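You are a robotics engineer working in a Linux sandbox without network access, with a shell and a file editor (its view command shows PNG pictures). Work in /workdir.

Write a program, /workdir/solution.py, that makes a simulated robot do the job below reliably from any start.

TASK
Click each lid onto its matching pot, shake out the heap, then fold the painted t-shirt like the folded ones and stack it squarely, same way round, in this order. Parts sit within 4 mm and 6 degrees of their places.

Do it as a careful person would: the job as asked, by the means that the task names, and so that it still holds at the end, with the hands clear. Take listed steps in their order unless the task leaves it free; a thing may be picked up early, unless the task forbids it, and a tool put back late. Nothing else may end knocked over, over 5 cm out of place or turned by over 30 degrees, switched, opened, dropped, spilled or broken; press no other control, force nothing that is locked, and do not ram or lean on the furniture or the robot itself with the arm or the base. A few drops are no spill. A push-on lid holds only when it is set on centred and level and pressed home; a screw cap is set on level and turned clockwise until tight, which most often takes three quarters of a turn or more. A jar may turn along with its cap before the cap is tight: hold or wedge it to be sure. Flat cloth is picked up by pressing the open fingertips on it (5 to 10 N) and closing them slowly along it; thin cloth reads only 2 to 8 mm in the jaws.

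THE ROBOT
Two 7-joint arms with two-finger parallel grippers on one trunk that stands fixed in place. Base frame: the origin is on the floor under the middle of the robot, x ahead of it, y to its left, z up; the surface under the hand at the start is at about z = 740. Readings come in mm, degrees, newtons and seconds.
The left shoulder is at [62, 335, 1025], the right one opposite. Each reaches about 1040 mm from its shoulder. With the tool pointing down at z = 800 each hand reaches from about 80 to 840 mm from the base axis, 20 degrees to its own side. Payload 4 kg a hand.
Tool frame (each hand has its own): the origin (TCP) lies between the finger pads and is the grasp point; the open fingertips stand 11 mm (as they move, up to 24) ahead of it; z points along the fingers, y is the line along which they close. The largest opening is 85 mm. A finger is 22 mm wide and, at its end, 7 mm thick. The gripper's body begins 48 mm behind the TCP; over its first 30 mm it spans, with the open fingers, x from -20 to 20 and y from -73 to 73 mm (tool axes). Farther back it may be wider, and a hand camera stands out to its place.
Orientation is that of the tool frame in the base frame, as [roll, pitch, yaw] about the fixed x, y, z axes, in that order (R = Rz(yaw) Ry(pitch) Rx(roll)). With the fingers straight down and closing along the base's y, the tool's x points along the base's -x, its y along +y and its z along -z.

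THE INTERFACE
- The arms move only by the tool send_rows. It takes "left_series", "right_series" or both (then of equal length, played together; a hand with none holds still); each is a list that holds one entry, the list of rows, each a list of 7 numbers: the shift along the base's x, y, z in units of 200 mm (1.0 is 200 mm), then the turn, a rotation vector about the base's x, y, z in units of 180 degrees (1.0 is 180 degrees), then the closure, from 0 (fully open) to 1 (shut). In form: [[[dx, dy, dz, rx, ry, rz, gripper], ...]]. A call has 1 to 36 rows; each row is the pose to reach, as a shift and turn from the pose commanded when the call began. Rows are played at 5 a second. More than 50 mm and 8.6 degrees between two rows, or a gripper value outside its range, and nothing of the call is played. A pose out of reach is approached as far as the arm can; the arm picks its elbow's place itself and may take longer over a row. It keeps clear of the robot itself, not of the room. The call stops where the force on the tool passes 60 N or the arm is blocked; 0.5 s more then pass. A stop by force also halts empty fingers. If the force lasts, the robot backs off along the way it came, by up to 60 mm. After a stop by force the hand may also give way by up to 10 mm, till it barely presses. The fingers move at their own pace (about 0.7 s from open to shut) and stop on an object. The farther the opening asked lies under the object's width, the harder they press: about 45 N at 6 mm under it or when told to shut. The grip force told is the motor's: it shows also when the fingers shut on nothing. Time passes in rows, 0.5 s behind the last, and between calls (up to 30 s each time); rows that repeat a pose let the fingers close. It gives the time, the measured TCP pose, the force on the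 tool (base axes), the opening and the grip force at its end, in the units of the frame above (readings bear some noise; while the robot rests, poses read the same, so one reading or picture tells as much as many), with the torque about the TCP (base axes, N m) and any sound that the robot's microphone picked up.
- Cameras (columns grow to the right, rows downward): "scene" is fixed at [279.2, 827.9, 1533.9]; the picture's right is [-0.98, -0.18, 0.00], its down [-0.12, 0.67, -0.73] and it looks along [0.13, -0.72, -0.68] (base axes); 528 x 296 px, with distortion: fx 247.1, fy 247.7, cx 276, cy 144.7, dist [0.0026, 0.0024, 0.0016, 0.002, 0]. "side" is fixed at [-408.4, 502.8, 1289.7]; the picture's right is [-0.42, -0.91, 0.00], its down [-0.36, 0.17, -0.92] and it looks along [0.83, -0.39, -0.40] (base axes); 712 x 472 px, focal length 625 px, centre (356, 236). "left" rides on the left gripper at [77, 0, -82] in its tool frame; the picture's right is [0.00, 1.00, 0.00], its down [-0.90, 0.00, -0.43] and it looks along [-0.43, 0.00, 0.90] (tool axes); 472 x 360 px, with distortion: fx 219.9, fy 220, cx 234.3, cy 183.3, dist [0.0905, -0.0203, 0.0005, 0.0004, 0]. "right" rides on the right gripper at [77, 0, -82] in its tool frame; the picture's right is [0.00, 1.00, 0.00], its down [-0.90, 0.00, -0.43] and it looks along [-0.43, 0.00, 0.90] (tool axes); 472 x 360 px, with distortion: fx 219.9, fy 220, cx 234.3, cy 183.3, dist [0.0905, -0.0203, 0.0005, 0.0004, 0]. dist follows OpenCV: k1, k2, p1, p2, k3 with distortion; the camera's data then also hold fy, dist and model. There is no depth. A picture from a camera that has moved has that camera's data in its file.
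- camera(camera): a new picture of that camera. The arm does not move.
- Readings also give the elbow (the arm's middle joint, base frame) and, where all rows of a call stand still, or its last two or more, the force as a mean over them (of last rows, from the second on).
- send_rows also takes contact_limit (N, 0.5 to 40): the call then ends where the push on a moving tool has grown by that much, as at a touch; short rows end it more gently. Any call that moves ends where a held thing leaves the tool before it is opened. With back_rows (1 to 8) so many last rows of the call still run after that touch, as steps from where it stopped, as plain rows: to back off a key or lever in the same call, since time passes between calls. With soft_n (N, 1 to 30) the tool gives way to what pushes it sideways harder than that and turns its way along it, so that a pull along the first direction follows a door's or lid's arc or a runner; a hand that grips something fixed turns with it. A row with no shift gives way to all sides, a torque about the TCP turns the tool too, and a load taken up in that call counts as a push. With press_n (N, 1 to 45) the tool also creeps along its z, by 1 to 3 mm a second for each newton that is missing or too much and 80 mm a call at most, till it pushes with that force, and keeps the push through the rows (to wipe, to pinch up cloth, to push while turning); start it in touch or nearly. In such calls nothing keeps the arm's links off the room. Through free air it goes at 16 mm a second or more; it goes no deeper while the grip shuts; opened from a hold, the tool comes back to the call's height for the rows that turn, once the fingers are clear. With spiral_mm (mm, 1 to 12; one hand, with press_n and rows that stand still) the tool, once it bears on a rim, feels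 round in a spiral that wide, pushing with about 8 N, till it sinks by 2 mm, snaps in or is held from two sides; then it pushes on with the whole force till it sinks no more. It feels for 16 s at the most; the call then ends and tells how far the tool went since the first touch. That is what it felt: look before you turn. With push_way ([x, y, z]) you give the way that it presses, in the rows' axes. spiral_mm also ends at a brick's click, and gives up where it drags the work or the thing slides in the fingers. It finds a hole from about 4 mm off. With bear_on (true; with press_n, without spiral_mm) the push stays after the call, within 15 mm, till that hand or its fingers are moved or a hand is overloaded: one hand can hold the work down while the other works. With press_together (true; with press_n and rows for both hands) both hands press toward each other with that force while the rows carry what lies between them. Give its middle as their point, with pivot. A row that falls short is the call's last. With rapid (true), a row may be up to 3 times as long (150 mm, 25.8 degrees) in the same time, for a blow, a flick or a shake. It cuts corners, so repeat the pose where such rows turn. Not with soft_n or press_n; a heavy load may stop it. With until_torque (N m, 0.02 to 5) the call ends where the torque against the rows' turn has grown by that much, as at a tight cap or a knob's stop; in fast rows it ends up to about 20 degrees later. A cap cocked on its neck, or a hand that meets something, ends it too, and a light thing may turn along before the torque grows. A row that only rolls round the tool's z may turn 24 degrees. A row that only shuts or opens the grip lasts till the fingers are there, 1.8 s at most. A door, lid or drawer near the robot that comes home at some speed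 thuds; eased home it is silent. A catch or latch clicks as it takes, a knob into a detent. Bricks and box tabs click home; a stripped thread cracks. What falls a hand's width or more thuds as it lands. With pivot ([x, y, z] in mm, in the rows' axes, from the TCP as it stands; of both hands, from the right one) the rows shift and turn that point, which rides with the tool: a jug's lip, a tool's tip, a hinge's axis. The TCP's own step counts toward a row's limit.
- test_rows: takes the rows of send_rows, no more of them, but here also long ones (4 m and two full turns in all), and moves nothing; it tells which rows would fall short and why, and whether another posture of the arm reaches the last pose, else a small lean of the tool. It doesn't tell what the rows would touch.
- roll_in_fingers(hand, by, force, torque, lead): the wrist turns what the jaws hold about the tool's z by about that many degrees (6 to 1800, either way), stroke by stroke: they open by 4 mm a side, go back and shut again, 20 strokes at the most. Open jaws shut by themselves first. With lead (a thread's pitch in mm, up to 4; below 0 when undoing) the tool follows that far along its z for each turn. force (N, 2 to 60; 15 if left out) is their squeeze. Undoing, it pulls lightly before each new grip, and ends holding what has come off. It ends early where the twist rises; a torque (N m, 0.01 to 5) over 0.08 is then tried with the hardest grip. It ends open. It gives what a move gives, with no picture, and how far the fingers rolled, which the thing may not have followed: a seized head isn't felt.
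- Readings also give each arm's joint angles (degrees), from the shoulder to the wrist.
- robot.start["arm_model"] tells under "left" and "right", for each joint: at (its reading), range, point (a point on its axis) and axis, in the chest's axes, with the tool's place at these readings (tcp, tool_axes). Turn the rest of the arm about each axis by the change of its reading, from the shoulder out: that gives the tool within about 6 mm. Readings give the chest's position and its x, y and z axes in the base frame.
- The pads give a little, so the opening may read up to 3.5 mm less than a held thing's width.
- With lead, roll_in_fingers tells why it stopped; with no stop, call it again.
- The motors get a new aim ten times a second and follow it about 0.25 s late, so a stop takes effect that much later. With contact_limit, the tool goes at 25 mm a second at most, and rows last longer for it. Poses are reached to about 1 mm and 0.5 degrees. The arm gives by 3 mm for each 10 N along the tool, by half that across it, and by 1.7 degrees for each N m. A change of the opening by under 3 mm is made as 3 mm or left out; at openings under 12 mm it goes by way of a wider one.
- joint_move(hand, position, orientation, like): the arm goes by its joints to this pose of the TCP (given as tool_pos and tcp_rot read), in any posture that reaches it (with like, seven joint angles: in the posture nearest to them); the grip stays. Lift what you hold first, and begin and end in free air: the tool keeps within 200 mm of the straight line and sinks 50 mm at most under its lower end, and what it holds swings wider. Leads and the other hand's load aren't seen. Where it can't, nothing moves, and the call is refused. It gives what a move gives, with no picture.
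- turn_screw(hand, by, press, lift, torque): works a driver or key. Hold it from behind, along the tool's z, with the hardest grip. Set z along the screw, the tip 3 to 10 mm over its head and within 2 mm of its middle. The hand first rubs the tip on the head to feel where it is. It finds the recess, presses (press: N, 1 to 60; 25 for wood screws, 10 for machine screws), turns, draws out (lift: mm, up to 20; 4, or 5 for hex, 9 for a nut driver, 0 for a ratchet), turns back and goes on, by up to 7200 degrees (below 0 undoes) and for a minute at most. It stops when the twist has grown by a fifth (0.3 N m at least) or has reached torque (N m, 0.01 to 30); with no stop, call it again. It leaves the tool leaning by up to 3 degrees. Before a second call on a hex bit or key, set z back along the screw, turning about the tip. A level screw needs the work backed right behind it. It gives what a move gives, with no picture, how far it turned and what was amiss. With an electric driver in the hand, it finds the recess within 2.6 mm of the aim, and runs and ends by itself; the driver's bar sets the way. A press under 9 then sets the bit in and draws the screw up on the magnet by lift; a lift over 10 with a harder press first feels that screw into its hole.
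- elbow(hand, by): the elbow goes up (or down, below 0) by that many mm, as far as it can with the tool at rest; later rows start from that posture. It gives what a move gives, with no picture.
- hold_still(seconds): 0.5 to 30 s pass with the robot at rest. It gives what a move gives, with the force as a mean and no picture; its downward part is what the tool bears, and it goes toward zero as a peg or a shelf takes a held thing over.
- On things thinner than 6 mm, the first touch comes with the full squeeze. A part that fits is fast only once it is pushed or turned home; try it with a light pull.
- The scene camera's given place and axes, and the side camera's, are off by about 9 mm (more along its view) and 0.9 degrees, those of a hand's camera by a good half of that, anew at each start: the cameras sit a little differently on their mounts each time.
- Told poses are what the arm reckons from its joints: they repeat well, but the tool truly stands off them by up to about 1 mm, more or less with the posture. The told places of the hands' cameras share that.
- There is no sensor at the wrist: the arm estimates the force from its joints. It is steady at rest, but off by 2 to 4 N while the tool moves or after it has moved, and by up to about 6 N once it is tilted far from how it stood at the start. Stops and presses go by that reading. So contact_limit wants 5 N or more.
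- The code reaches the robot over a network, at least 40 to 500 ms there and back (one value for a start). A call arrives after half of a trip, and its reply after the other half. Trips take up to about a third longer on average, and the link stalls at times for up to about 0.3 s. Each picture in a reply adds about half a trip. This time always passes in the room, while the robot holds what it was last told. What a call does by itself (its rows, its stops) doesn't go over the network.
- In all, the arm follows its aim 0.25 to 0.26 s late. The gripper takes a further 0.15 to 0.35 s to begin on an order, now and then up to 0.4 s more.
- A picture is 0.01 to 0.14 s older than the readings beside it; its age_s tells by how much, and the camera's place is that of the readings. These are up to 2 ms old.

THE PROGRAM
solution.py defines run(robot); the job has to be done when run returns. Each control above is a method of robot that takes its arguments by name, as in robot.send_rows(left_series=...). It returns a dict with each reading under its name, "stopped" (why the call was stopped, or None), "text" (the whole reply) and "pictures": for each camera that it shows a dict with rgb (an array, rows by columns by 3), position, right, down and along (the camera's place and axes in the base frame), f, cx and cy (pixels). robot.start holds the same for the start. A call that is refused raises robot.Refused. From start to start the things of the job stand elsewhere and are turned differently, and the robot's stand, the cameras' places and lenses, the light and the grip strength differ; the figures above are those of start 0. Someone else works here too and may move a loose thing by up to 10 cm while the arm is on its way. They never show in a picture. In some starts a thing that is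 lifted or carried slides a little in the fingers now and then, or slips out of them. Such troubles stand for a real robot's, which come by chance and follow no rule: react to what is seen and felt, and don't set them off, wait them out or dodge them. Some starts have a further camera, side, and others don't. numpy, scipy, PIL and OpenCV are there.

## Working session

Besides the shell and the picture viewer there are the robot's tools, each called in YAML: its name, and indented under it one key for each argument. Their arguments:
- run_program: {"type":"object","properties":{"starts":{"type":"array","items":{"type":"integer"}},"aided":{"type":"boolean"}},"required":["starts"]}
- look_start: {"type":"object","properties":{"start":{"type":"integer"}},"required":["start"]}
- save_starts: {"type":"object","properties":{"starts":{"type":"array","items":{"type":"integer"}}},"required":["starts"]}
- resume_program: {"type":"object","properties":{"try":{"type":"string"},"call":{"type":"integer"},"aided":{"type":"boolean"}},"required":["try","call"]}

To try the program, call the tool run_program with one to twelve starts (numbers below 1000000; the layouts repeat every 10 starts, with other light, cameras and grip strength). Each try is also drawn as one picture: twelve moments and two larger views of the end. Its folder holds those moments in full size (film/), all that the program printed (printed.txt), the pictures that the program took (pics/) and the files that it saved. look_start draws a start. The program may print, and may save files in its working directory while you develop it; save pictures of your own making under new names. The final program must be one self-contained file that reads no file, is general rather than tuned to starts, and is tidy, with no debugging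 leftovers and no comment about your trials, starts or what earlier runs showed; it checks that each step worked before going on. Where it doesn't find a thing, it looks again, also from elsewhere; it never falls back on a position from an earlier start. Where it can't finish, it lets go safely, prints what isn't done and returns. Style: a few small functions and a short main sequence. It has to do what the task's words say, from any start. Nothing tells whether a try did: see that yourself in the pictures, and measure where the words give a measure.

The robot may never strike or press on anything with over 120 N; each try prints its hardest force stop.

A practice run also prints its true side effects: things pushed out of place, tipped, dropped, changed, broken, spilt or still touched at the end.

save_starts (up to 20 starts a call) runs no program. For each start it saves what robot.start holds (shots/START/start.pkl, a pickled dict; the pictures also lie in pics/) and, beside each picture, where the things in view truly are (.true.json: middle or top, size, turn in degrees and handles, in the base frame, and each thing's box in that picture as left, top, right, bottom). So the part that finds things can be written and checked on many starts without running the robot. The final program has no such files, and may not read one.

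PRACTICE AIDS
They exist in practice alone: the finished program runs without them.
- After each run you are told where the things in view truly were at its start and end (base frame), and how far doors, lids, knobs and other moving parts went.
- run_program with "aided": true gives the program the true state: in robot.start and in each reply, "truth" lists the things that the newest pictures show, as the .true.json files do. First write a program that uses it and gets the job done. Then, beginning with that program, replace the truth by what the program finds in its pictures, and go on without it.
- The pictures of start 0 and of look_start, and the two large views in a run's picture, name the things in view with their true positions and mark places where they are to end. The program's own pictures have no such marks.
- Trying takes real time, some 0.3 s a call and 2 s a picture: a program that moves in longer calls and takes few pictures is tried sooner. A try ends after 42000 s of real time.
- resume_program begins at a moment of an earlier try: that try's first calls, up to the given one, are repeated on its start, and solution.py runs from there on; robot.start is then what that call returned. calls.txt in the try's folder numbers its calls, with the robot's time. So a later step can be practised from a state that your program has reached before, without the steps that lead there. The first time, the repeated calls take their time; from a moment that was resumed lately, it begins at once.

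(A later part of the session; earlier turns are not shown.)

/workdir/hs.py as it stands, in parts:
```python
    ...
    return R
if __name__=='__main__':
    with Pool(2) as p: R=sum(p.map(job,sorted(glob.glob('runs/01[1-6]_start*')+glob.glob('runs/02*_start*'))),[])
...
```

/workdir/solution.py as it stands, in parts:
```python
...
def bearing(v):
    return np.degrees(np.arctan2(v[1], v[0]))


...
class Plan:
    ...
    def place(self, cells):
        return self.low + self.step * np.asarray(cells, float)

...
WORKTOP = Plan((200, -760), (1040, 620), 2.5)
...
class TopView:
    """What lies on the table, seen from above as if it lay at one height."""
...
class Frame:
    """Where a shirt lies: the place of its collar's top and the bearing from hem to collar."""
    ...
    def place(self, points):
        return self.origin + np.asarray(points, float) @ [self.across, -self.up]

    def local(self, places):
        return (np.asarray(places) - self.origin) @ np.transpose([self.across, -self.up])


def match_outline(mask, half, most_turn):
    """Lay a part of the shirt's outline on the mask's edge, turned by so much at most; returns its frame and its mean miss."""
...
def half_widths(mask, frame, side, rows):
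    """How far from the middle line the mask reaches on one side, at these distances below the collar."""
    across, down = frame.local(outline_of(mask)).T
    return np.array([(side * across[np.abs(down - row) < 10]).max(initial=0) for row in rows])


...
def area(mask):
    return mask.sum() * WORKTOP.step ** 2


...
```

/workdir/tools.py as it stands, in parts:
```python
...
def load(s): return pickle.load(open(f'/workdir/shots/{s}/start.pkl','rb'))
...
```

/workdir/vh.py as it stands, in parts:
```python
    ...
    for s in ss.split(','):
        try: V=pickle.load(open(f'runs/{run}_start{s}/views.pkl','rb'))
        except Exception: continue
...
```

```bash
cd /workdir && cat src/e_lids.py; cat runs/024_start81/log.txt | grep -v "^elbow" | cut -c1-260 | head -60; ls runs/024_start81 runs/024_start81/film
```

```text
# ---------------------------------------------------------------- capping the pots

AROUND = ((-80, (-10, -25)), (0, (-20, 0)), (80, (-10, 25)), (130, (-10, 0)))
SEAT_HEIGHT, LID_GAP, LID_GRIP = 6.0, 56.0, 28.0
FREE_PLACE = (520, 70)


def wide_views(arms):
    for target in ((470, 450), (700, 450), (470, 150), (750, 100)):
        yield arms.look(LEFT, np.array([*target, TABLE]), 450)


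def find_paints(arms):
    """A picture that shows the coloured discs, and their middle."""
    for picture in wide_views(arms):
        discs = [spot_disc([picture], colour, is_lid) for colour in PAINTS for is_lid in (True, False)]
        places = [disc.centre for disc in discs if disc]
        if len(places) >= 3:
            return picture, (np.min(places, 0) + np.max(places, 0)) / 2
    raise Trouble("the paint set is not to be seen")


def calibrate(arms, pictures, lids, pots):
    """Make the discs' places exact, and with them how the hands' cameras sit on their mounts; returns whether that worked."""
    for _ in range(2):
        mounts = fit_discs(pictures, lids, pots, calibrate=True)
        if mounts is None:
            return False
        pictures = [remounted(picture, mounts[picture["hand"]]) for picture in pictures]
        arms.mounts = {hand: arms.mounts[hand] + mounts[hand] for hand in HANDS}
    return True


def survey_paints(arms):
    """Find the lids and the pots from all round; returns both by colour."""
    for distance in (300, 370, 260):
        first, middle = find_paints(arms)
        pictures = [first] + [arms.look(LEFT, middle, distance, yaw, lean) for yaw, lean in AROUND]
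        arms.park(LEFT)
        pictures += [arms.look(RIGHT, middle, distance + 100, yaw, lean) for yaw, lean in ((10, (10, 35)), (80, (5, 35)))]
        arms.park(RIGHT)
        lids = {colour: spot_disc(pictures, colour, True) for colour in PAINTS}
        pots = {colour: spot_disc(pictures, colour, False, lids[colour]) for colour in PAINTS}
        if all([*lids.values(), *pots.values()]) and calibrate(arms, pictures, [*lids.values()], [*pots.values()]):
            return lids, pots
    raise Trouble("a lid or a pot is not to be seen")


def tool_over(disc, hold, height, gap):
    """The pose whose fingertips, shut on a lid with the hold's yaw and pitch, have its top at this height over the disc."""
    yaw, pitch = hold
    rotation = tilt(disc.lean) * Rotation.from_euler("yxz", [pitch, 180, yaw], degrees=True)
    middle = disc.centre - (height - LID_HEIGHT / 2) * pointing(disc.lean)
    return pose_of(middle - rotation.apply([0, 0, tip_ahead(2 * LID_RADIUS) - 3.5 + 9 * heading(abs(pitch))[1]]), rotation, gap)


def best_hold(lid, pot, others):
    """How to turn the hand on the lid so that it reaches both places and has room for its fingers."""
    def cost(hold):
        yaw, pitch = hold
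        ends = [tool_over(lid, hold, 0, LID_GAP), tool_over(pot, hold, SEAT_HEIGHT, LID_GAP)]
        across = heading(yaw + 90)
        room = min(np.linalg.norm(lid.centre[:2] + side * across - other.centre[:2]) for side in (-45, 45) for other in [pot, *others])
        return (abs(pitch) + 0.03 * abs(yaw) + 0.4 * abs(across @ lid.lean) + max(0, 60 - room)
                + 3 * sum(abs(overreach(LEFT, end[:3], end[4:6])) for end in ends))

    return min(((yaw, pitch) for yaw in range(-110, 111, 10) for pitch in range(-30, 31, 5)), key=cost)


def still_there(picture, disc, within=2.5):
    eye, body = picture["position"], disc.centre + disc.is_lid * LID_HEIGHT / 2 * pointing(disc.lean)
    misses = [np.linalg.norm(np.cross(body - eye, ray)) for _, ray, _ in round_patches(picture, disc.colour)]
    edge = disc_outline(picture, disc)
    if edge is not None:
        misses.append(np.linalg.norm(np.cross(disc.centre - eye, unit(rays_of(picture, edge).mean(0)))))
    return min(misses, default=np.inf) < within


def measure(pictures, disc):
    """Make the disc's place exact, or mark a lid as upturned; returns whether the pictures allow either."""
    disc.upturned = disc.is_lid and disc.centre[2] < TABLE + 30 and looks_hollow(pictures[:3], disc)
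    return disc.upturned or fit_discs(pictures, [disc], []) is not None


def locate(arms, old, other=None):
    """Measure a lid or a pot anew from close by; if it has gone, search ever wider for it, passing over the other."""
    place = old.centre
    for attempt in range(5):
        pictures = [arms.look(LEFT, place, 220, yaw, lean, TABLE + 160) for yaw, lean in ((-60, (-12, -20)), (0, (-25, 0)), (60, (-12, 20)))]
        if attempt:
            pictures += [arms.look(LEFT, place, 380, yaw, lean) for yaw, lean in AROUND[:3]]
        disc = Disc(old.colour, old.is_lid, old.centre, old.lean)
        if sum(still_there(picture, old, 4.0) for picture in pictures) >= 2 and measure(pictures, disc):
            note("stayed", disc.colour, disc.is_lid, attempt, disc.upturned, disc.centre.round(1), (disc.centre - old.centre).round(1), disc.lean.round(1))
            return disc
        disc = spot_disc(pictures, old.colour, old.is_lid, other)
        if attempt and not disc:
            disc = next(filter(None, (spot_disc([picture], old.colour, old.is_lid, other) for picture in wide_views(arms))), None)
        if disc and np.linalg.norm(disc.centre[:2] - place[:2]) > 45:
            place = disc.centre
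        elif disc and measure(pictures, disc):
            note("found", disc.colour, disc.is_lid, attempt, disc.upturned, disc.centre.round(1), (disc.centre - old.centre).round(1), disc.lean.round(1))
            return disc
    raise Trouble(f"the {old.colour} {'lid' if old.is_lid else 'pot'} is not to be found")


def hover_over(arms, disc, hover, other=None):
    """Go to the pose `hover(disc)` and see that the disc still lies there; returns it as last measured."""
    moved = True
    for _ in range(4):
        arms.travel({LEFT: hover(disc)}, TABLE + 120)
        if not moved or still_there(arms.picture(LEFT), disc):
            return disc
        old, disc = disc, locate(arms, disc, other)
        moved = np.linalg.norm(disc.centre - old.centre) > 2.5
    raise Trouble(f"the {disc.colour} things do not lie still")


def holds_lid(arms, hand):
    return arms.grip[hand] == LID_GRIP and abs(arms.gap(hand) - 2 * LID_RADIUS) < 3.5


def check_lid_held(arms, hand=LEFT):
    if not holds_lid(arms, hand):
        raise Trouble("the lid is not in the fingers")


def grasp_lid(arms, hand, lid, hold):
    down = tool_over(lid, hold, 0, LID_GAP)
    arms.move({hand: [tool_over(lid, hold, 12, LID_GAP), down, down, but(down, gap=LID_GRIP)]}, step=[20, 6, 6, 6])
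    note("grasp", hand, hold, arms.gap(hand), arms.readings[hand + "_force"], arms.readings[hand + "_elbow"])
    check_lid_held(arms, hand)


def release_lid(arms, hand, disc, hold):
    arms.move({hand: [but(arms.at(hand), gap=LID_GAP)] * 2 + [tool_over(disc, hold, 50, LID_GAP)]}, step=25)


def pick_lid(arms, lid, pot, others):
    """Take the lid by its side; returns how the hand is turned on it."""
    lid = hover_over(arms, lid, lambda disc: tool_over(disc, best_hold(disc, pot, others), 50, LID_GAP), pot)
    hold = best_hold(lid, pot, others)
    grasp_lid(arms, LEFT, lid, hold)
    arms.move({LEFT: tool_over(lid, hold, 40, LID_GRIP)}, step=20)
    check_lid_held(arms)
    return hold


def turn_over(arms, colour, hold):
    """Pass an upturned lid to the right hand, which lays it down the right way up; returns it as it lies there."""
    given, taken = (Disc(colour, True, (560, 230 + side * LID_HEIGHT / 2, TABLE + 190), (0, -90 * side)) for side in (1, -1))
    laid, offer, crosswise = Disc(colour, True, (*FREE_PLACE, TABLE + LID_HEIGHT + 1)), (15, hold[1]), (75, -30)
    arms.travel({LEFT: tool_over(given, offer, 0, LID_GRIP), RIGHT: pose([520, -40, TABLE + 240], 45, (0, 45), LID_GAP)})
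    for distance in (130, 60):
        arms.travel({RIGHT: tool_over(taken, crosswise, distance, LID_GAP)})
    grasp_lid(arms, RIGHT, taken, crosswise)
    snap(arms)
    release_lid(arms, LEFT, given, offer)
    arms.park(LEFT)
    arms.travel({RIGHT: tool_over(laid, crosswise, 15, LID_GRIP)})
    arms.move({RIGHT: tool_over(laid, crosswise, 0, LID_GRIP)}, step=6)
    release_lid(arms, RIGHT, laid, crosswise)
    arms.park(RIGHT)
    return laid


def free_hands(arms):
    """Open and withdraw both hands; a lid that they hold is first lowered onto the free middle of the table."""
    for hand in (RIGHT, LEFT):
        if holds_lid(arms, hand) and not holds_lid(arms, OTHER[hand]):
            arms.travel({hand: pose([*FREE_PLACE, TABLE + 55], arms.at(hand)[3], gap=LID_GRIP)})
            arms.move({hand: but(arms.at(hand), z=TABLE + 15)}, step=10, contact_limit=6)
        opened = but(arms.at(hand), gap=max(LID_GAP, arms.grip[hand]))
        arms.move({hand: [opened, opened, but(opened, by=-50 * pointing(opened[4:6]))]}, step=25)
        arms.park(hand)


def put_lid(arms, pot, hold):
    """Set the lid on the pot, centred and level, and let go of it; returns the pot as last measured."""
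    pot = hover_over(arms, pot, lambda disc: but(tool_over(disc, hold, 50, LID_GRIP), by=(*(-45 * heading(hold[0])), 0)))
    arms.move({LEFT: [tool_over(pot, hold, 40, LID_GRIP)] + [tool_over(pot, hold, 19, LID_GRIP)] * 2}, step=15)
    check_lid_held(arms)
    arms.play({LEFT: [arms.at(LEFT)] * 7}, press_n=10, push_way=pointing(pot.lean).tolist())
    note("set", np.round(arms.at(LEFT)[:3] - tool_over(pot, hold, 0, LID_GRIP)[:3], 1), arms.readings["left_force"], arms.heard)
    release_lid(arms, LEFT, pot, hold)
    return pot


def snapped(arms):
    return any("snap" in sound or "click" in sound for sound in arms.heard)


def press_lid(arms, lid):
    """Press on the lid's middle with the shut fingertips, harder and harder, until it snaps."""
    axis, yaw = pointing(lid.lean), arms.at(LEFT)[3]
    lean = reachable_lean(LEFT, lid.centre + [0, 0, tip_ahead(0)], lid.lean)
    above, near = (pose(lid.centre - clear * axis - tip_ahead(0) * pointing(lean), yaw, lean, 0) for clear in (40, 5))
    arms.travel({LEFT: above}, TABLE + 120)
    arms.move({LEFT: [above, near]}, step=15)
    for force in (18, 30, 45):
        if not snapped(arms):
            arms.play({LEFT: [arms.at(LEFT)] * 8}, press_n=force, push_way=axis.tolist())
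            note("press", force, np.round(arms.at(LEFT)[:3] - near[:3], 1), arms.readings["left_force"], arms.heard)
    for _ in range(3):
        if not snapped(arms) and np.linalg.norm(arms.readings["left_force"]) < 53:
            arms.play({LEFT: [but(arms.at(LEFT), by=2.0 * axis)] * 3})
            note("deeper", np.round(arms.at(LEFT)[:3] - near[:3], 1), arms.readings["left_force"], arms.heard)
    arms.move({LEFT: above}, step=15)
    arms.move({LEFT: but(above, gap=OPEN, by=(0, 0, 30))})


def sits_on(lid, pot):
    offset, axis = lid.centre - pot.centre, pointing(pot.lean)
    note("sits", offset.round(1), (lid.lean - pot.lean).round(1))
    return np.linalg.norm(np.cross(offset, axis)) < 4 and 0 < -offset @ axis < 14 and np.hypot(*lid.lean - pot.lean) < 12


def cap_pot(arms, lid, pot, others):
    """Returns the lid as it sits on the pot."""
    pot = locate(arms, pot)
    lid = locate(arms, lid, pot)
    for _ in range(6):
        arms.heard.clear()
        try:
            hold = pick_lid(arms, lid, pot, others)
            fail_once(lid)
            if lid.upturned or flip_once(lid):
                lid = turn_over(arms, lid.colour, hold)
            else:
                pot = put_lid(arms, pot, hold)
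                lid = Disc(lid.colour, True, pot.centre - SEAT_HEIGHT * pointing(pot.lean), pot.lean)
        except Trouble as trouble:
            note("trouble", trouble)
            free_hands(arms)
        lid = locate(arms, lid, pot)
        if sits_on(lid, pot) and not snapped(arms):
            press_lid(arms, lid)
            lid = locate(arms, lid, pot)
        if sits_on(lid, pot) and snapped(arms):
            return lid
    raise Trouble(f"the {lid.colour} lid does not click on")


def cap_pots(arms, lids, pots):
    for colour in PAINTS:
        others = [discs[other] for discs in (lids, pots) for other in PAINTS if other != colour]
        lids[colour] = cap_pot(arms, lids[colour], pots[colour], others)
    arms.park(LEFT)


variant 3 ['face']
unwound left 6.8 [-15.0, 16.1, 1.9, 77.4, -0.5, 86.5, 16.9]
unwound right 14.9 [-8.9, -0.4, -14.4, 94.2, 1.2, 76.3, -5.4]
raised [256.9, 535.2, 1334.9] 23.2
raised [314.9, 315.9, 1358.9] 28.6
raised [248.0, 198.1, 1377.0] 35.1
raised [211.2, -194.1, 1393.2] 47.3
unwound right 54.9 [-17.2, -0.5, -22.2, 94.2, 0.8, 76.1, -4.9]
raised [195.9, 445.0, 1405.9] 64.5
stayed red False 0 False [338.2 329.6 785.8] [-0.4  0.   0.6] [1.6 3.5]
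raised [184.1, 188.0, 1401.2] 74.0
raised [267.8, 525.9, 1333.0] 81.8
raised [342.1, 346.1, 1337.0] 86.9
hollow? red [0.9  0.93 0.91]
stayed red True 0 False [427.4 468.9 757.7] [-0.2  0.3 -0.7] [-0.  0.]
raised [276.1, 258.9, 1379.1] 93.0
grasp left (-10, 0) 38.9 [-1.6, 0.8, 0.9] [259.0, 525.1, 1340.0]
TROUBLE a hand did not get where it was sent: stopped in row 5 (left hand): the held thing left the tool; the commanded pose is now the measured one 8.511513715790933 {'left': array([292.08278106, 333.56960683, 848.79908982, -10.        ,
         1.63104099,   3.48018644,  28.        ])}
trouble a hand did not get where it was sent: stopped in row 5 (left hand): the held thing left the tool; the commanded pose is now the measured one 8.511513715790933 {'left': array([292.08278106, 333.56960683, 848.79908982, -10.        ,
         1.63104099,   3.48018644,  28.        ])}
raised [275.0, 250.0, 1377.0] 120.5
raised [254.1, 550.3, 1327.1] 127.7
raised [279.1, 307.1, 1383.0] 137.4
raised [228.2, 213.0, 1392.9] 152.8
raised [255.9, 545.0, 1329.0] 173.5
raised [276.1, 259.8, 1379.0] 182.7
raised [230.9, 232.9, 1396.9] 198.4
raised [256.9, 545.1, 1327.9] 219.1
raised [277.8, 296.9, 1383.1] 228.8
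raised [232.0, 234.1, 1396.9] 245.2
raised [225.9, 345.9, 1410.9] 261.6
raised [262.0, 535.9, 1331.1] 267.8
raised [276.1, 263.9, 1379.9] 277.2
raised [237.9, 278.0, 1402.0] 293.5
raised [160.1, 429.1, 1421.0] 299.2
TROUBLE the red lid is not to be found
unwound left 319.9 [-54.6, 4.8, -17.2, 89.8, 3.5, 71.7, 36.8]
runs/024_start81:
calls.txt
film
film.png
log.txt
pics
printed.txt
solution.py

runs/024_start81/film:
00_0s.png
01_21s.png
02_45s.png
03_62s.png
04_82s.png
05_104s.png
06_124s.png
07_158s.png
08_187s.png
09_222s.png
10_281s.png
11_320s.png
```

```bash
cd /workdir && python - <<'EOF'
import json,glob
for s in range(10):
    th={}
    for f in glob.glob(f'shots/{s}/pics/*.true.json'):
        for x in json.load(open(f))['things']: th[x['name']]=x
    print(s,[(n,x.get('centre',x.get('top')),x.get('size')) for n,x in th.items()] if s==0 else [(n[:9],[round(v) for v in x.get('centre',x.get('top'))]) for n,x in th.items()])
EOF
cat src/c_pics.py; grep -h "TROUBLE" runs/01[1-9]*/log.txt runs/02*/log.txt | cut -c1-110 | sed 's/row [0-9]*/row/' | sort | uniq -c | sort -rn | head -20
```

```text
0 [('fabric paint set', [512.0, 388.0, 765.0], [50.0, 200.0, 43.0]), ('red pot lid', [371.0, 515.0, 752.0], [39.0, 38.0, 12.0]), ('blue pot lid', [571.0, 530.0, 751.0], [39.0, 38.0, 12.0]), ('yellow pot lid', [307.0, 474.0, 750.0], [39.0, 38.0, 12.0]), ('painted t-shirt', [763.0, -448.0, 772.0], None), ('paint set board', [447.0, 464.0, 743.0], [150.0, 260.0, 6.0]), ('folded t-shirt', [473.0, -257.0, 750.0], [189.0, 229.0, 21.0])]
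1 [('fabric pa', [405, 348, 766]), ('red pot l', [428, 469, 752]), ('blue pot ', [532, 447, 752]), ('yellow po', [369, 519, 750]), ('painted t', [785, -483, 772]), ('paint set', [424, 427, 743])]
2 [('fabric pa', [403, 384, 765]), ('red pot l', [376, 485, 752]), ('blue pot ', [527, 504, 752]), ('yellow po', [297, 556, 751]), ('painted t', [709, -428, 772]), ('folded t-', [424, -224, 750]), ('paint set', [400, 472, 743])]
3 [('fabric pa', [382, 341, 766]), ('red pot l', [438, 432, 752]), ('blue pot ', [509, 488, 752]), ('yellow po', [324, 489, 752]), ('painted t', [796, -523, 772]), ('paint set', [430, 428, 743]), ('folded t-', [471, -340, 750])]
4 [('fabric pa', [431, 342, 766]), ('red pot l', [415, 469, 752]), ('blue pot ', [555, 448, 751]), ('yellow po', [311, 443, 752]), ('painted t', [788, -467, 772]), ('paint set', [420, 408, 743]), ('folded t-', [427, -381, 750])]
5 [('fabric pa', [576, 406, 765]), ('red pot l', [421, 425, 752]), ('blue pot ', [403, 356, 752]), ('yellow po', [329, 413, 752]), ('painted t', [742, -481, 772]), ('paint set', [436, 419, 743]), ('folded t-', [476, -361, 771])]
6 [('fabric pa', [419, 365, 767]), ('red pot l', [316, 443, 752]), ('blue pot ', [563, 496, 752]), ('yellow po', [374, 503, 750]), ('painted t', [739, -455, 772]), ('paint set', [446, 430, 743]), ('gift tray', [665, 795, 772]), ('folded t-', [466, -316, 771])]
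7 [('fabric pa', [370, 303, 767]), ('red pot l', [394, 451, 752]), ('blue pot ', [486, 403, 752]), ('yellow po', [324, 451, 752]), ('painted t', [704, -542, 772]), ('paint set', [385, 374, 743]), ('folded t-', [387, -370, 750])]
8 [('fabric pa', [612, 497, 766]), ('red pot l', [494, 651, 752]), ('blue pot ', [421, 517, 752]), ('yellow po', [391, 604, 751]), ('painted t', [781, -290, 772]), ('paint set', [526, 573, 743]), ('folded t-', [504, -198, 750])]
9 [('fabric pa', [409, 353, 767]), ('red pot l', [448, 431, 752]), ('blue pot ', [534, 406, 752]), ('yellow po', [279, 454, 751]), ('painted t', [688, -504, 772]), ('paint set', [411, 388, 743]), ('folded t-', [396, -318, 750])]
# ---------------------------------------------------------------- pictures

def remounted(picture, mount):
    """The picture with its camera shifted (mm) and turned (degrees) in its own axes."""
    axes = np.array([picture["right"], picture["down"], picture["along"]])
    right, down, along = Rotation.from_rotvec(mount[3:], degrees=True).as_matrix().T @ axes
    return dict(picture, position=picture["position"] + mount[:3] @ axes, right=right, down=down, along=along)


def project(picture, points):
    """The pixels of points in the base frame; far off the picture for what it cannot show."""
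    offset = points - picture["position"]
    depth = np.maximum(offset @ picture["along"], 1e-3)
    x, y = offset @ picture["right"] / depth, offset @ picture["down"] / depth
    k1, k2, p1, p2, _ = picture["dist"]
    r2 = x * x + y * y
    grow = 1 + k1 * r2 + k2 * r2 * r2
    u = picture["f"] * (x * grow + 2 * p1 * x * y + p2 * (r2 + 2 * x * x)) + picture["cx"]
    v = picture["fy"] * (y * grow + p1 * (r2 + 2 * y * y) + 2 * p2 * x * y) + picture["cy"]
    return np.where((r2 < 2.5)[..., None], np.stack([u, v], -1), -1e4)


def rays_of(picture, pixels):
    """Unit vectors from the camera through these pixels."""
    lens = np.array([[picture["f"], 0, picture["cx"]], [0, picture["fy"], picture["cy"]], [0, 0, 1]])
    flat = cv2.undistortPoints(np.float64(pixels).reshape(-1, 1, 2), lens, np.array(picture["dist"]))[:, 0]
    rays = flat @ [picture["right"], picture["down"]] + picture["along"]
    return rays / np.linalg.norm(rays, axis=1, keepdims=True)


def sample(image, pixels):
    """The image's values at these pixels, NaN outside it."""
    pixels = pixels.astype(np.float32)
    return cv2.remap(image, pixels[..., 0], pixels[..., 1], cv2.INTER_LINEAR, borderValue=[np.nan] * 3)


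def without_fingers(picture, image):
    """The image with NaN where the camera's own gripper may stand in the way."""
    hidden = np.zeros(image.shape[:2], np.uint8)
    for side in (-1, 1):
        slide = (OPEN - picture["gap"]) / 2
        finger = np.array([[13, 39 - slide, tip_ahead(picture["gap"]) + 4], [-16, 39 - slide, tip_ahead(picture["gap"]) + 4],
                           [13, 56 - slide, tip_ahead(picture["gap"]) + 4], [-16, 39 - slide, -25], [16, 66 - slide, -15],
                           [22, 80 - slide / 2, -35], [22, 80, -62], [22, 20, -62], [-16, 20, -50]]) * [1, side, 1]
        offset = finger - CAMERA_IN_TOOL
        depth = offset @ [-0.43, 0, 0.90]
        pixels = np.column_stack([offset[:, 1], offset @ [-0.90, 0, -0.43]]) / depth[:, None]
        pixels = pixels * picture["f"] * 1.04 + [picture["cx"], picture["cy"]]
        cv2.fillConvexPoly(hidden, cv2.convexHull(pixels.astype(np.int32)), 1)
    hidden[-12:] = 1
    image = image.astype(np.float32)
    image[cv2.dilate(hidden, np.ones((23, 23), np.uint8)) > 0] = np.nan
    return image


class Plan:
    """A top view of a part of the table, with rows along x and columns along y."""

    def __init__(self, low, high, step=2.0):
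        self.low, self.step = np.array(low, float), step
        self.xy = np.dstack(np.mgrid[low[0]:high[0]:step, low[1]:high[1]:step])

    def of(self, picture, image, z):
        return sample(image, project(picture, np.dstack([self.xy, np.full(self.xy.shape[:2], z)])))

    def place(self, cells):
        return self.low + self.step * np.asarray(cells, float)

    def best(self, values):
        return self.place(np.unravel_index(np.argmax(values), values.shape))

    def at(self, values, places):
        cells = (np.asarray(places) - self.low) / self.step
        return ndimage.map_coordinates(values, np.moveaxis(cells, -1, 0), order=1, mode="nearest")


def mean_of_views(maps):
    """The mean over the views that show each cell, and the number of these views."""
    count = np.isfinite(maps).sum(0)
    return (np.nansum(maps, 0) / np.maximum(count, 1)).astype(np.float32), count


      8 TROUBLE the shirt is not to be seen
      6 TROUBLE a hand did not get where it was sent: stopped in row (right hand): the arm was blocked; the commande
      5 TROUBLE a hand did not get where it was sent: stopped in row (right hand): the arm was blocked (upper arm on
      4 TROUBLE the cloth is not in the fingers
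      4 TROUBLE a hand did not get where it was sent: out of reach 315.43329121090244 {'left': array([ 466.84687307,  
      4 TROUBLE a hand did not get where it was sent: out of reach 306.3584977709094 {'left': array([ 466.84687307,  3
      3 TROUBLE a hand did not get where it was sent: stopped in row (left hand): the held thing left the tool; the 
      2 TROUBLE the shirt does not come to lie squarely on the pile
      2 TROUBLE the red lid is not to be found
      2 TROUBLE the lid is not in the fingers
      2 TROUBLE the fingers do not catch the cloth
      2 TROUBLE a hand did not get where it was sent: stopped in row (right hand): the held thing left the tool; the
      1 TROUBLE the shirt is out of reach
      1 TROUBLE the shirt hangs in a bunch
      1 TROUBLE reach
      1 TROUBLE no print shows on the pile
      1 TROUBLE made to fail
      1 TROUBLE a hand did not get where it was sent: stopped in row (right hand): the force on the tool passed its 
      1 TROUBLE a hand did not get where it was sent: out of reach 315.4952488880103 {'left': array([ 466.84687307,  3
      1 TROUBLE a hand did not get where it was sent: out of reach 309.656517200767 {'left': array([ 466.84687307,  33
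```

```bash
cd /workdir && cat > fs.py <<'EOF'
import sys,glob,pickle,numpy as np
from multiprocessing import Pool
import solution as S
S.note=lambda *a:None
def one(d):
    out=[]
    try: V=pickle.load(open(d+'/views.pkl','rb'))
    except Exception: return out
    for i,v in enumerate(V):
        sh=np.unpackbits(v['shirt'])[:S.WORKTOP.xy[...,0].size]
        if sh.size!=S.WORKTOP.xy[...,0].size: continue
        sh=sh.reshape(S.WORKTOP.xy.shape[:2])>0
        if v['name'] not in('','flat') or S.area(sh)<108000 or len(v['pics'])<2 or v['pics'][0]['hand']==v['pics'][1]['hand']: continue
        hem,hm=S.match_outline(sh,S.HEM_PART,35)
        if hm>6.5 or hem.place(S.HEM)[0]>400: continue
        top,tm=S.match_outline(sh,S.TOP_PART,90)
        spine=top.origin-hem.place(S.HEM); fr=S.Frame(top.origin,S.bearing(spine))
        view=S.TopView(v['pics']); pr=view.printed&sh
        p=np.percentile(fr.local(S.WORKTOP.xy[pr]),[2,98],axis=0) if S.area(pr)>300 else np.zeros((2,2))
        W=np.array([S.half_widths(sh,fr,s,[125,240,290,340,390]) for s in(-1,1)])
        out.append(f"{d[5:].replace('_start',':')}:{i:<2} {v['name']:4} {S.area(sh)/1000:.0f}k hem {hm:.1f} top {tm:.1f} len {np.linalg.norm(spine):.0f} dir {fr.bearing:.0f} top {top.bearing-fr.bearing:.0f} hem {hem.bearing-fr.bearing:.0f} print {p.mean(0).round()} {np.ptp(p,axis=0).round()} W {W.round().astype(int).tolist()}")
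    return out
if __name__=='__main__':
    ds=[d for r in sys.argv[1:] for d in sorted(glob.glob(f'runs/{r}_start*'))]
    for o in Pool(4).map(one,ds):
        for l in o: print(l)
EOF
timeout 550 python fs.py 016 020 024
```

```text
016:52:4       131k hem 2.4 top 5.0 len 429 dir 9 top 4 hem -10 print [-36. 227.] [108.  63.] W [[250, 204, 191, 181, 168], [123, 120, 128, 136, 141]]
016:52:5  flat 137k hem 3.4 top 2.5 len 443 dir 2 top 2 hem -1 print [  1. 244.] [110.  54.] W [[193, 160, 156, 155, 151], [185, 156, 157, 156, 149]]
016:53:4  flat 143k hem 3.2 top 3.7 len 451 dir -2 top 1 hem 1 print [ -4. 247.] [111.  54.] W [[184, 164, 163, 160, 154], [202, 159, 157, 158, 154]]
016:54:5  flat 143k hem 2.3 top 3.0 len 446 dir -4 top 2 hem 3 print [  6. 245.] [109.  52.] W [[192, 158, 159, 157, 151], [201, 164, 163, 162, 161]]
016:55:5  flat 143k hem 2.4 top 2.9 len 446 dir -0 top 1 hem 1 print [  3. 245.] [110.  52.] W [[199, 157, 157, 155, 158], [196, 165, 163, 162, 160]]
016:56:5  flat 140k hem 2.7 top 3.2 len 444 dir -0 top 0 hem 1 print [  1. 243.] [110.  52.] W [[196, 159, 157, 155, 153], [199, 163, 160, 163, 157]]
016:57:4  flat 139k hem 1.9 top 3.0 len 448 dir 0 top 0 hem -1 print [ -4. 245.] [110.  53.] W [[192, 159, 161, 160, 158], [178, 156, 159, 162, 157]]
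016:58:5  flat 140k hem 1.9 top 3.1 len 447 dir -1 top 2 hem 1 print [ -5. 246.] [110.  52.] W [[193, 162, 161, 159, 153], [190, 158, 155, 154, 155]]
016:59:6       140k hem 2.8 top 3.7 len 441 dir 2 top -1 hem -2 print [0. 0.] [0. 0.] W [[204, 162, 161, 159, 153], [194, 156, 157, 159, 153]]
016:60:4  flat 145k hem 3.1 top 3.2 len 447 dir 1 top 0 hem -1 print [ -2. 246.] [110.  53.] W [[213, 164, 164, 163, 160], [203, 159, 159, 160, 158]]
016:61:4  flat 138k hem 2.5 top 3.3 len 450 dir -2 top 1 hem 1 print [  2. 245.] [110.  53.] W [[174, 158, 160, 156, 153], [184, 155, 156, 154, 150]]
016:62:5  flat 141k hem 3.7 top 3.3 len 450 dir 1 top 1 hem -0 print [ -6. 246.] [109.  53.] W [[204, 162, 160, 159, 150], [186, 158, 158, 156, 150]]
016:63:4  flat 139k hem 2.0 top 3.6 len 443 dir 1 top -1 hem -1 print [ -1. 240.] [110.  53.] W [[202, 161, 163, 159, 156], [187, 154, 155, 156, 152]]
020:64:5  flat 140k hem 2.9 top 3.1 len 444 dir -2 top 2 hem 2 print [  3. 246.] [109.  52.] W [[182, 157, 159, 156, 155], [198, 166, 164, 162, 158]]
020:65:6       134k hem 3.3 top 3.8 len 442 dir 0 top 0 hem 1 print [0. 0.] [0. 0.] W [[185, 155, 158, 155, 153], [177, 155, 157, 155, 150]]
020:67:4       140k hem 2.4 top 3.8 len 439 dir 16 top 5 hem -15 print [0. 0.] [0. 0.] W [[275, 217, 207, 194, 180], [130, 115, 129, 139, 143]]
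020:69:6       144k hem 2.5 top 3.0 len 444 dir 1 top -1 hem 0 print [0. 0.] [0. 0.] W [[205, 161, 160, 157, 154], [213, 160, 160, 161, 154]]
020:69:9  flat 142k hem 2.2 top 3.1 len 446 dir -1 top 1 hem 0 print [ -3. 246.] [110.  52.] W [[202, 161, 161, 159, 157], [188, 157, 159, 158, 155]]
020:70:4  flat 145k hem 2.3 top 3.5 len 450 dir -0 top 0 hem -1 print [ -3. 244.] [108.  52.] W [[195, 162, 162, 162, 160], [205, 158, 160, 160, 160]]
020:70:24      142k hem 2.5 top 2.8 len 443 dir 2 top -2 hem -2 print [0. 0.] [0. 0.] W [[201, 163, 161, 163, 161], [197, 158, 156, 156, 154]]
020:71:4  flat 138k hem 2.2 top 2.6 len 445 dir -1 top 0 hem 1 print [  2. 244.] [110.  53.] W [[202, 158, 157, 150, 151], [185, 157, 156, 157, 154]]
020:72:4  flat 140k hem 1.2 top 3.2 len 445 dir -0 top -1 hem -0 print [ -1. 243.] [112.  52.] W [[219, 159, 157, 157, 157], [173, 153, 156, 155, 155]]
020:73:4  flat 139k hem 3.5 top 2.5 len 447 dir 1 top -0 hem -1 print [ -4. 246.] [110.  53.] W [[196, 162, 158, 155, 149], [187, 159, 159, 158, 151]]
020:78:5  flat 139k hem 2.9 top 3.0 len 447 dir -1 top 2 hem 0 print [ -3. 246.] [110.  52.] W [[198, 158, 154, 150, 146], [192, 160, 156, 153, 152]]
020:78:16      130k hem 4.1 top 2.5 len 448 dir 5 top 2 hem 0 print [0. 0.] [0. 0.] W [[196, 150, 148, 148, 144], [178, 140, 141, 140, 142]]
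020:78:20 flat 134k hem 4.0 top 3.8 len 440 dir -4 top 2 hem 3 print [  8. 241.] [110.  52.] W [[173, 156, 155, 153, 144], [198, 161, 159, 156, 149]]
020:82:4  flat 145k hem 2.3 top 3.5 len 449 dir -2 top 1 hem 1 print [ -0. 247.] [110.  53.] W [[205, 161, 160, 162, 158], [200, 162, 163, 164, 160]]
020:82:15 flat 145k hem 2.5 top 2.9 len 447 dir -1 top -0 hem -0 print [ -5. 244.] [110.  52.] W [[201, 166, 166, 167, 158], [204, 155, 156, 158, 155]]
024:74:5       116k hem 2.4 top 3.4 len 384 dir -10 top -6 hem 13 print [ 23. 209.] [107.  51.] W [[151, 126, 126, 136, 7], [245, 167, 165, 159, 150]]
024:74:6       120k hem 2.1 top 4.7 len 413 dir 2 top 2 hem -3 print [-39. 241.] [110.  67.] W [[204, 187, 168, 151, 152], [133, 127, 138, 147, 146]]
024:74:7       115k hem 2.5 top 3.4 len 398 dir -9 top -3 hem 8 print [ 10. 223.] [110.  51.] W [[143, 125, 123, 145, 116], [216, 161, 161, 157, 147]]
024:74:11 flat 142k hem 2.6 top 3.0 len 444 dir -1 top 2 hem 1 print [  2. 245.] [108.  52.] W [[198, 160, 161, 159, 155], [202, 163, 162, 161, 155]]
024:76:7       111k hem 5.6 top 3.0 len 387 dir -10 top 1 hem 5 print [ -3. 244.] [112.  52.] W [[168, 149, 141, 127, 102], [190, 152, 149, 148, 129]]
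024:77:4  flat 138k hem 2.8 top 2.9 len 441 dir -0 top 0 hem 0 print [ -5. 241.] [110.  52.] W [[199, 167, 165, 160, 156], [179, 153, 155, 157, 154]]
024:79:7       111k hem 2.8 top 4.1 len 379 dir 1 top 1 hem -2 print [  0. 224.] [106.  50.] W [[227, 149, 151, 149, 141], [141, 154, 155, 146, 0]]
024:79:8       115k hem 3.3 top 3.9 len 385 dir -10 top -3 hem 14 print [ 44. 240.] [107.  64.] W [[131, 124, 133, 133, 11], [207, 199, 185, 171, 152]]
024:79:12      118k hem 3.8 top 3.9 len 414 dir 9 top 13 hem -4 print [  1. 231.] [102.  55.] W [[193, 153, 152, 151, 140], [164, 134, 137, 134, 139]]
024:79:13      117k hem 4.4 top 3.3 len 412 dir 5 top 6 hem -4 print [ -3. 242.] [104.  53.] W [[188, 151, 150, 143, 136], [147, 143, 137, 131, 130]]
024:80:6       121k hem 3.5 top 3.7 len 395 dir 6 top 2 hem 3 print [  6. 231.] [106.  52.] W [[199, 158, 151, 142, 135], [189, 149, 147, 145, 146]]
024:80:7  flat 127k hem 4.6 top 3.8 len 416 dir -14 top -1 hem 8 print [  7. 240.] [110.  52.] W [[174, 150, 146, 129, 141], [209, 170, 166, 161, 152]]
024:80:11 flat 127k hem 4.7 top 2.5 len 443 dir -5 top -1 hem -1 print [-11. 244.] [105.  54.] W [[174, 154, 148, 140, 130], [176, 149, 144, 142, 129]]
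024:83:5  flat 138k hem 3.3 top 2.6 len 447 dir -0 top 2 hem 0 print [ -6. 246.] [110.  50.] W [[196, 159, 159, 154, 150], [187, 159, 156, 156, 150]]
024:85:5  flat 140k hem 2.3 top 3.2 len 443 dir 2 top 2 hem -1 print [ -2. 243.] [110.  53.] W [[205, 161, 157, 155, 158], [183, 162, 162, 163, 159]]
024:87:7       114k hem 3.0 top 3.4 len 396 dir -8 top 0 hem 3 print [ -3. 238.] [110.  51.] W [[147, 141, 141, 141, 138], [186, 160, 159, 152, 142]]
024:87:8       118k hem 3.3 top 3.5 len 402 dir -5 top 2 hem 2 print [ -4. 242.] [111.  50.] W [[157, 157, 155, 144, 135], [208, 156, 152, 145, 143]]
024:87:12      109k hem 4.7 top 3.8 len 414 dir 4 top 2 hem 6 print [ 51. 245.] [91. 70.] W [[126, 121, 131, 138, 137], [184, 166, 158, 151, 155]]
024:87:13      117k hem 5.3 top 3.7 len 426 dir -8 top -4 hem 8 print [ 49. 249.] [97. 69.] W [[117, 119, 131, 134, 129], [196, 179, 164, 157, 143]]
024:87:14      111k hem 3.2 top 4.3 len 405 dir 8 top 9 hem -6 print [ 26. 228.] [95. 56.] W [[180, 146, 145, 145, 142], [141, 140, 137, 129, 131]]
024:88:6  flat 129k hem 5.0 top 3.4 len 415 dir 6 top 2 hem -0 print [ -2. 244.] [105.  51.] W [[195, 159, 156, 155, 150], [186, 156, 157, 156, 149]]
024:92:5       111k hem 2.7 top 2.6 len 370 dir 3 top 4 hem -4 print [ -5. 240.] [98. 55.] W [[189, 162, 154, 145, 0], [180, 147, 143, 137, 0]]
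024:92:9       125k hem 3.3 top 2.9 len 433 dir 5 top -2 hem -1 print [-31. 226.] [100.  52.] W [[170, 150, 152, 154, 151], [149, 154, 160, 156, 150]]
024:92:10      127k hem 3.2 top 3.4 len 440 dir 0 top -2 hem -2 print [-29. 228.] [100.  53.] W [[174, 146, 148, 153, 146], [149, 156, 162, 154, 144]]
024:92:11      129k hem 4.0 top 3.5 len 438 dir 4 top -1 hem -3 print [-32. 229.] [96. 55.] W [[178, 150, 154, 158, 156], [148, 156, 162, 162, 152]]
024:92:12      123k hem 2.7 top 3.2 len 429 dir 2 top -2 hem -1 print [-26. 229.] [93. 55.] W [[184, 143, 142, 142, 146], [147, 155, 159, 152, 141]]
```

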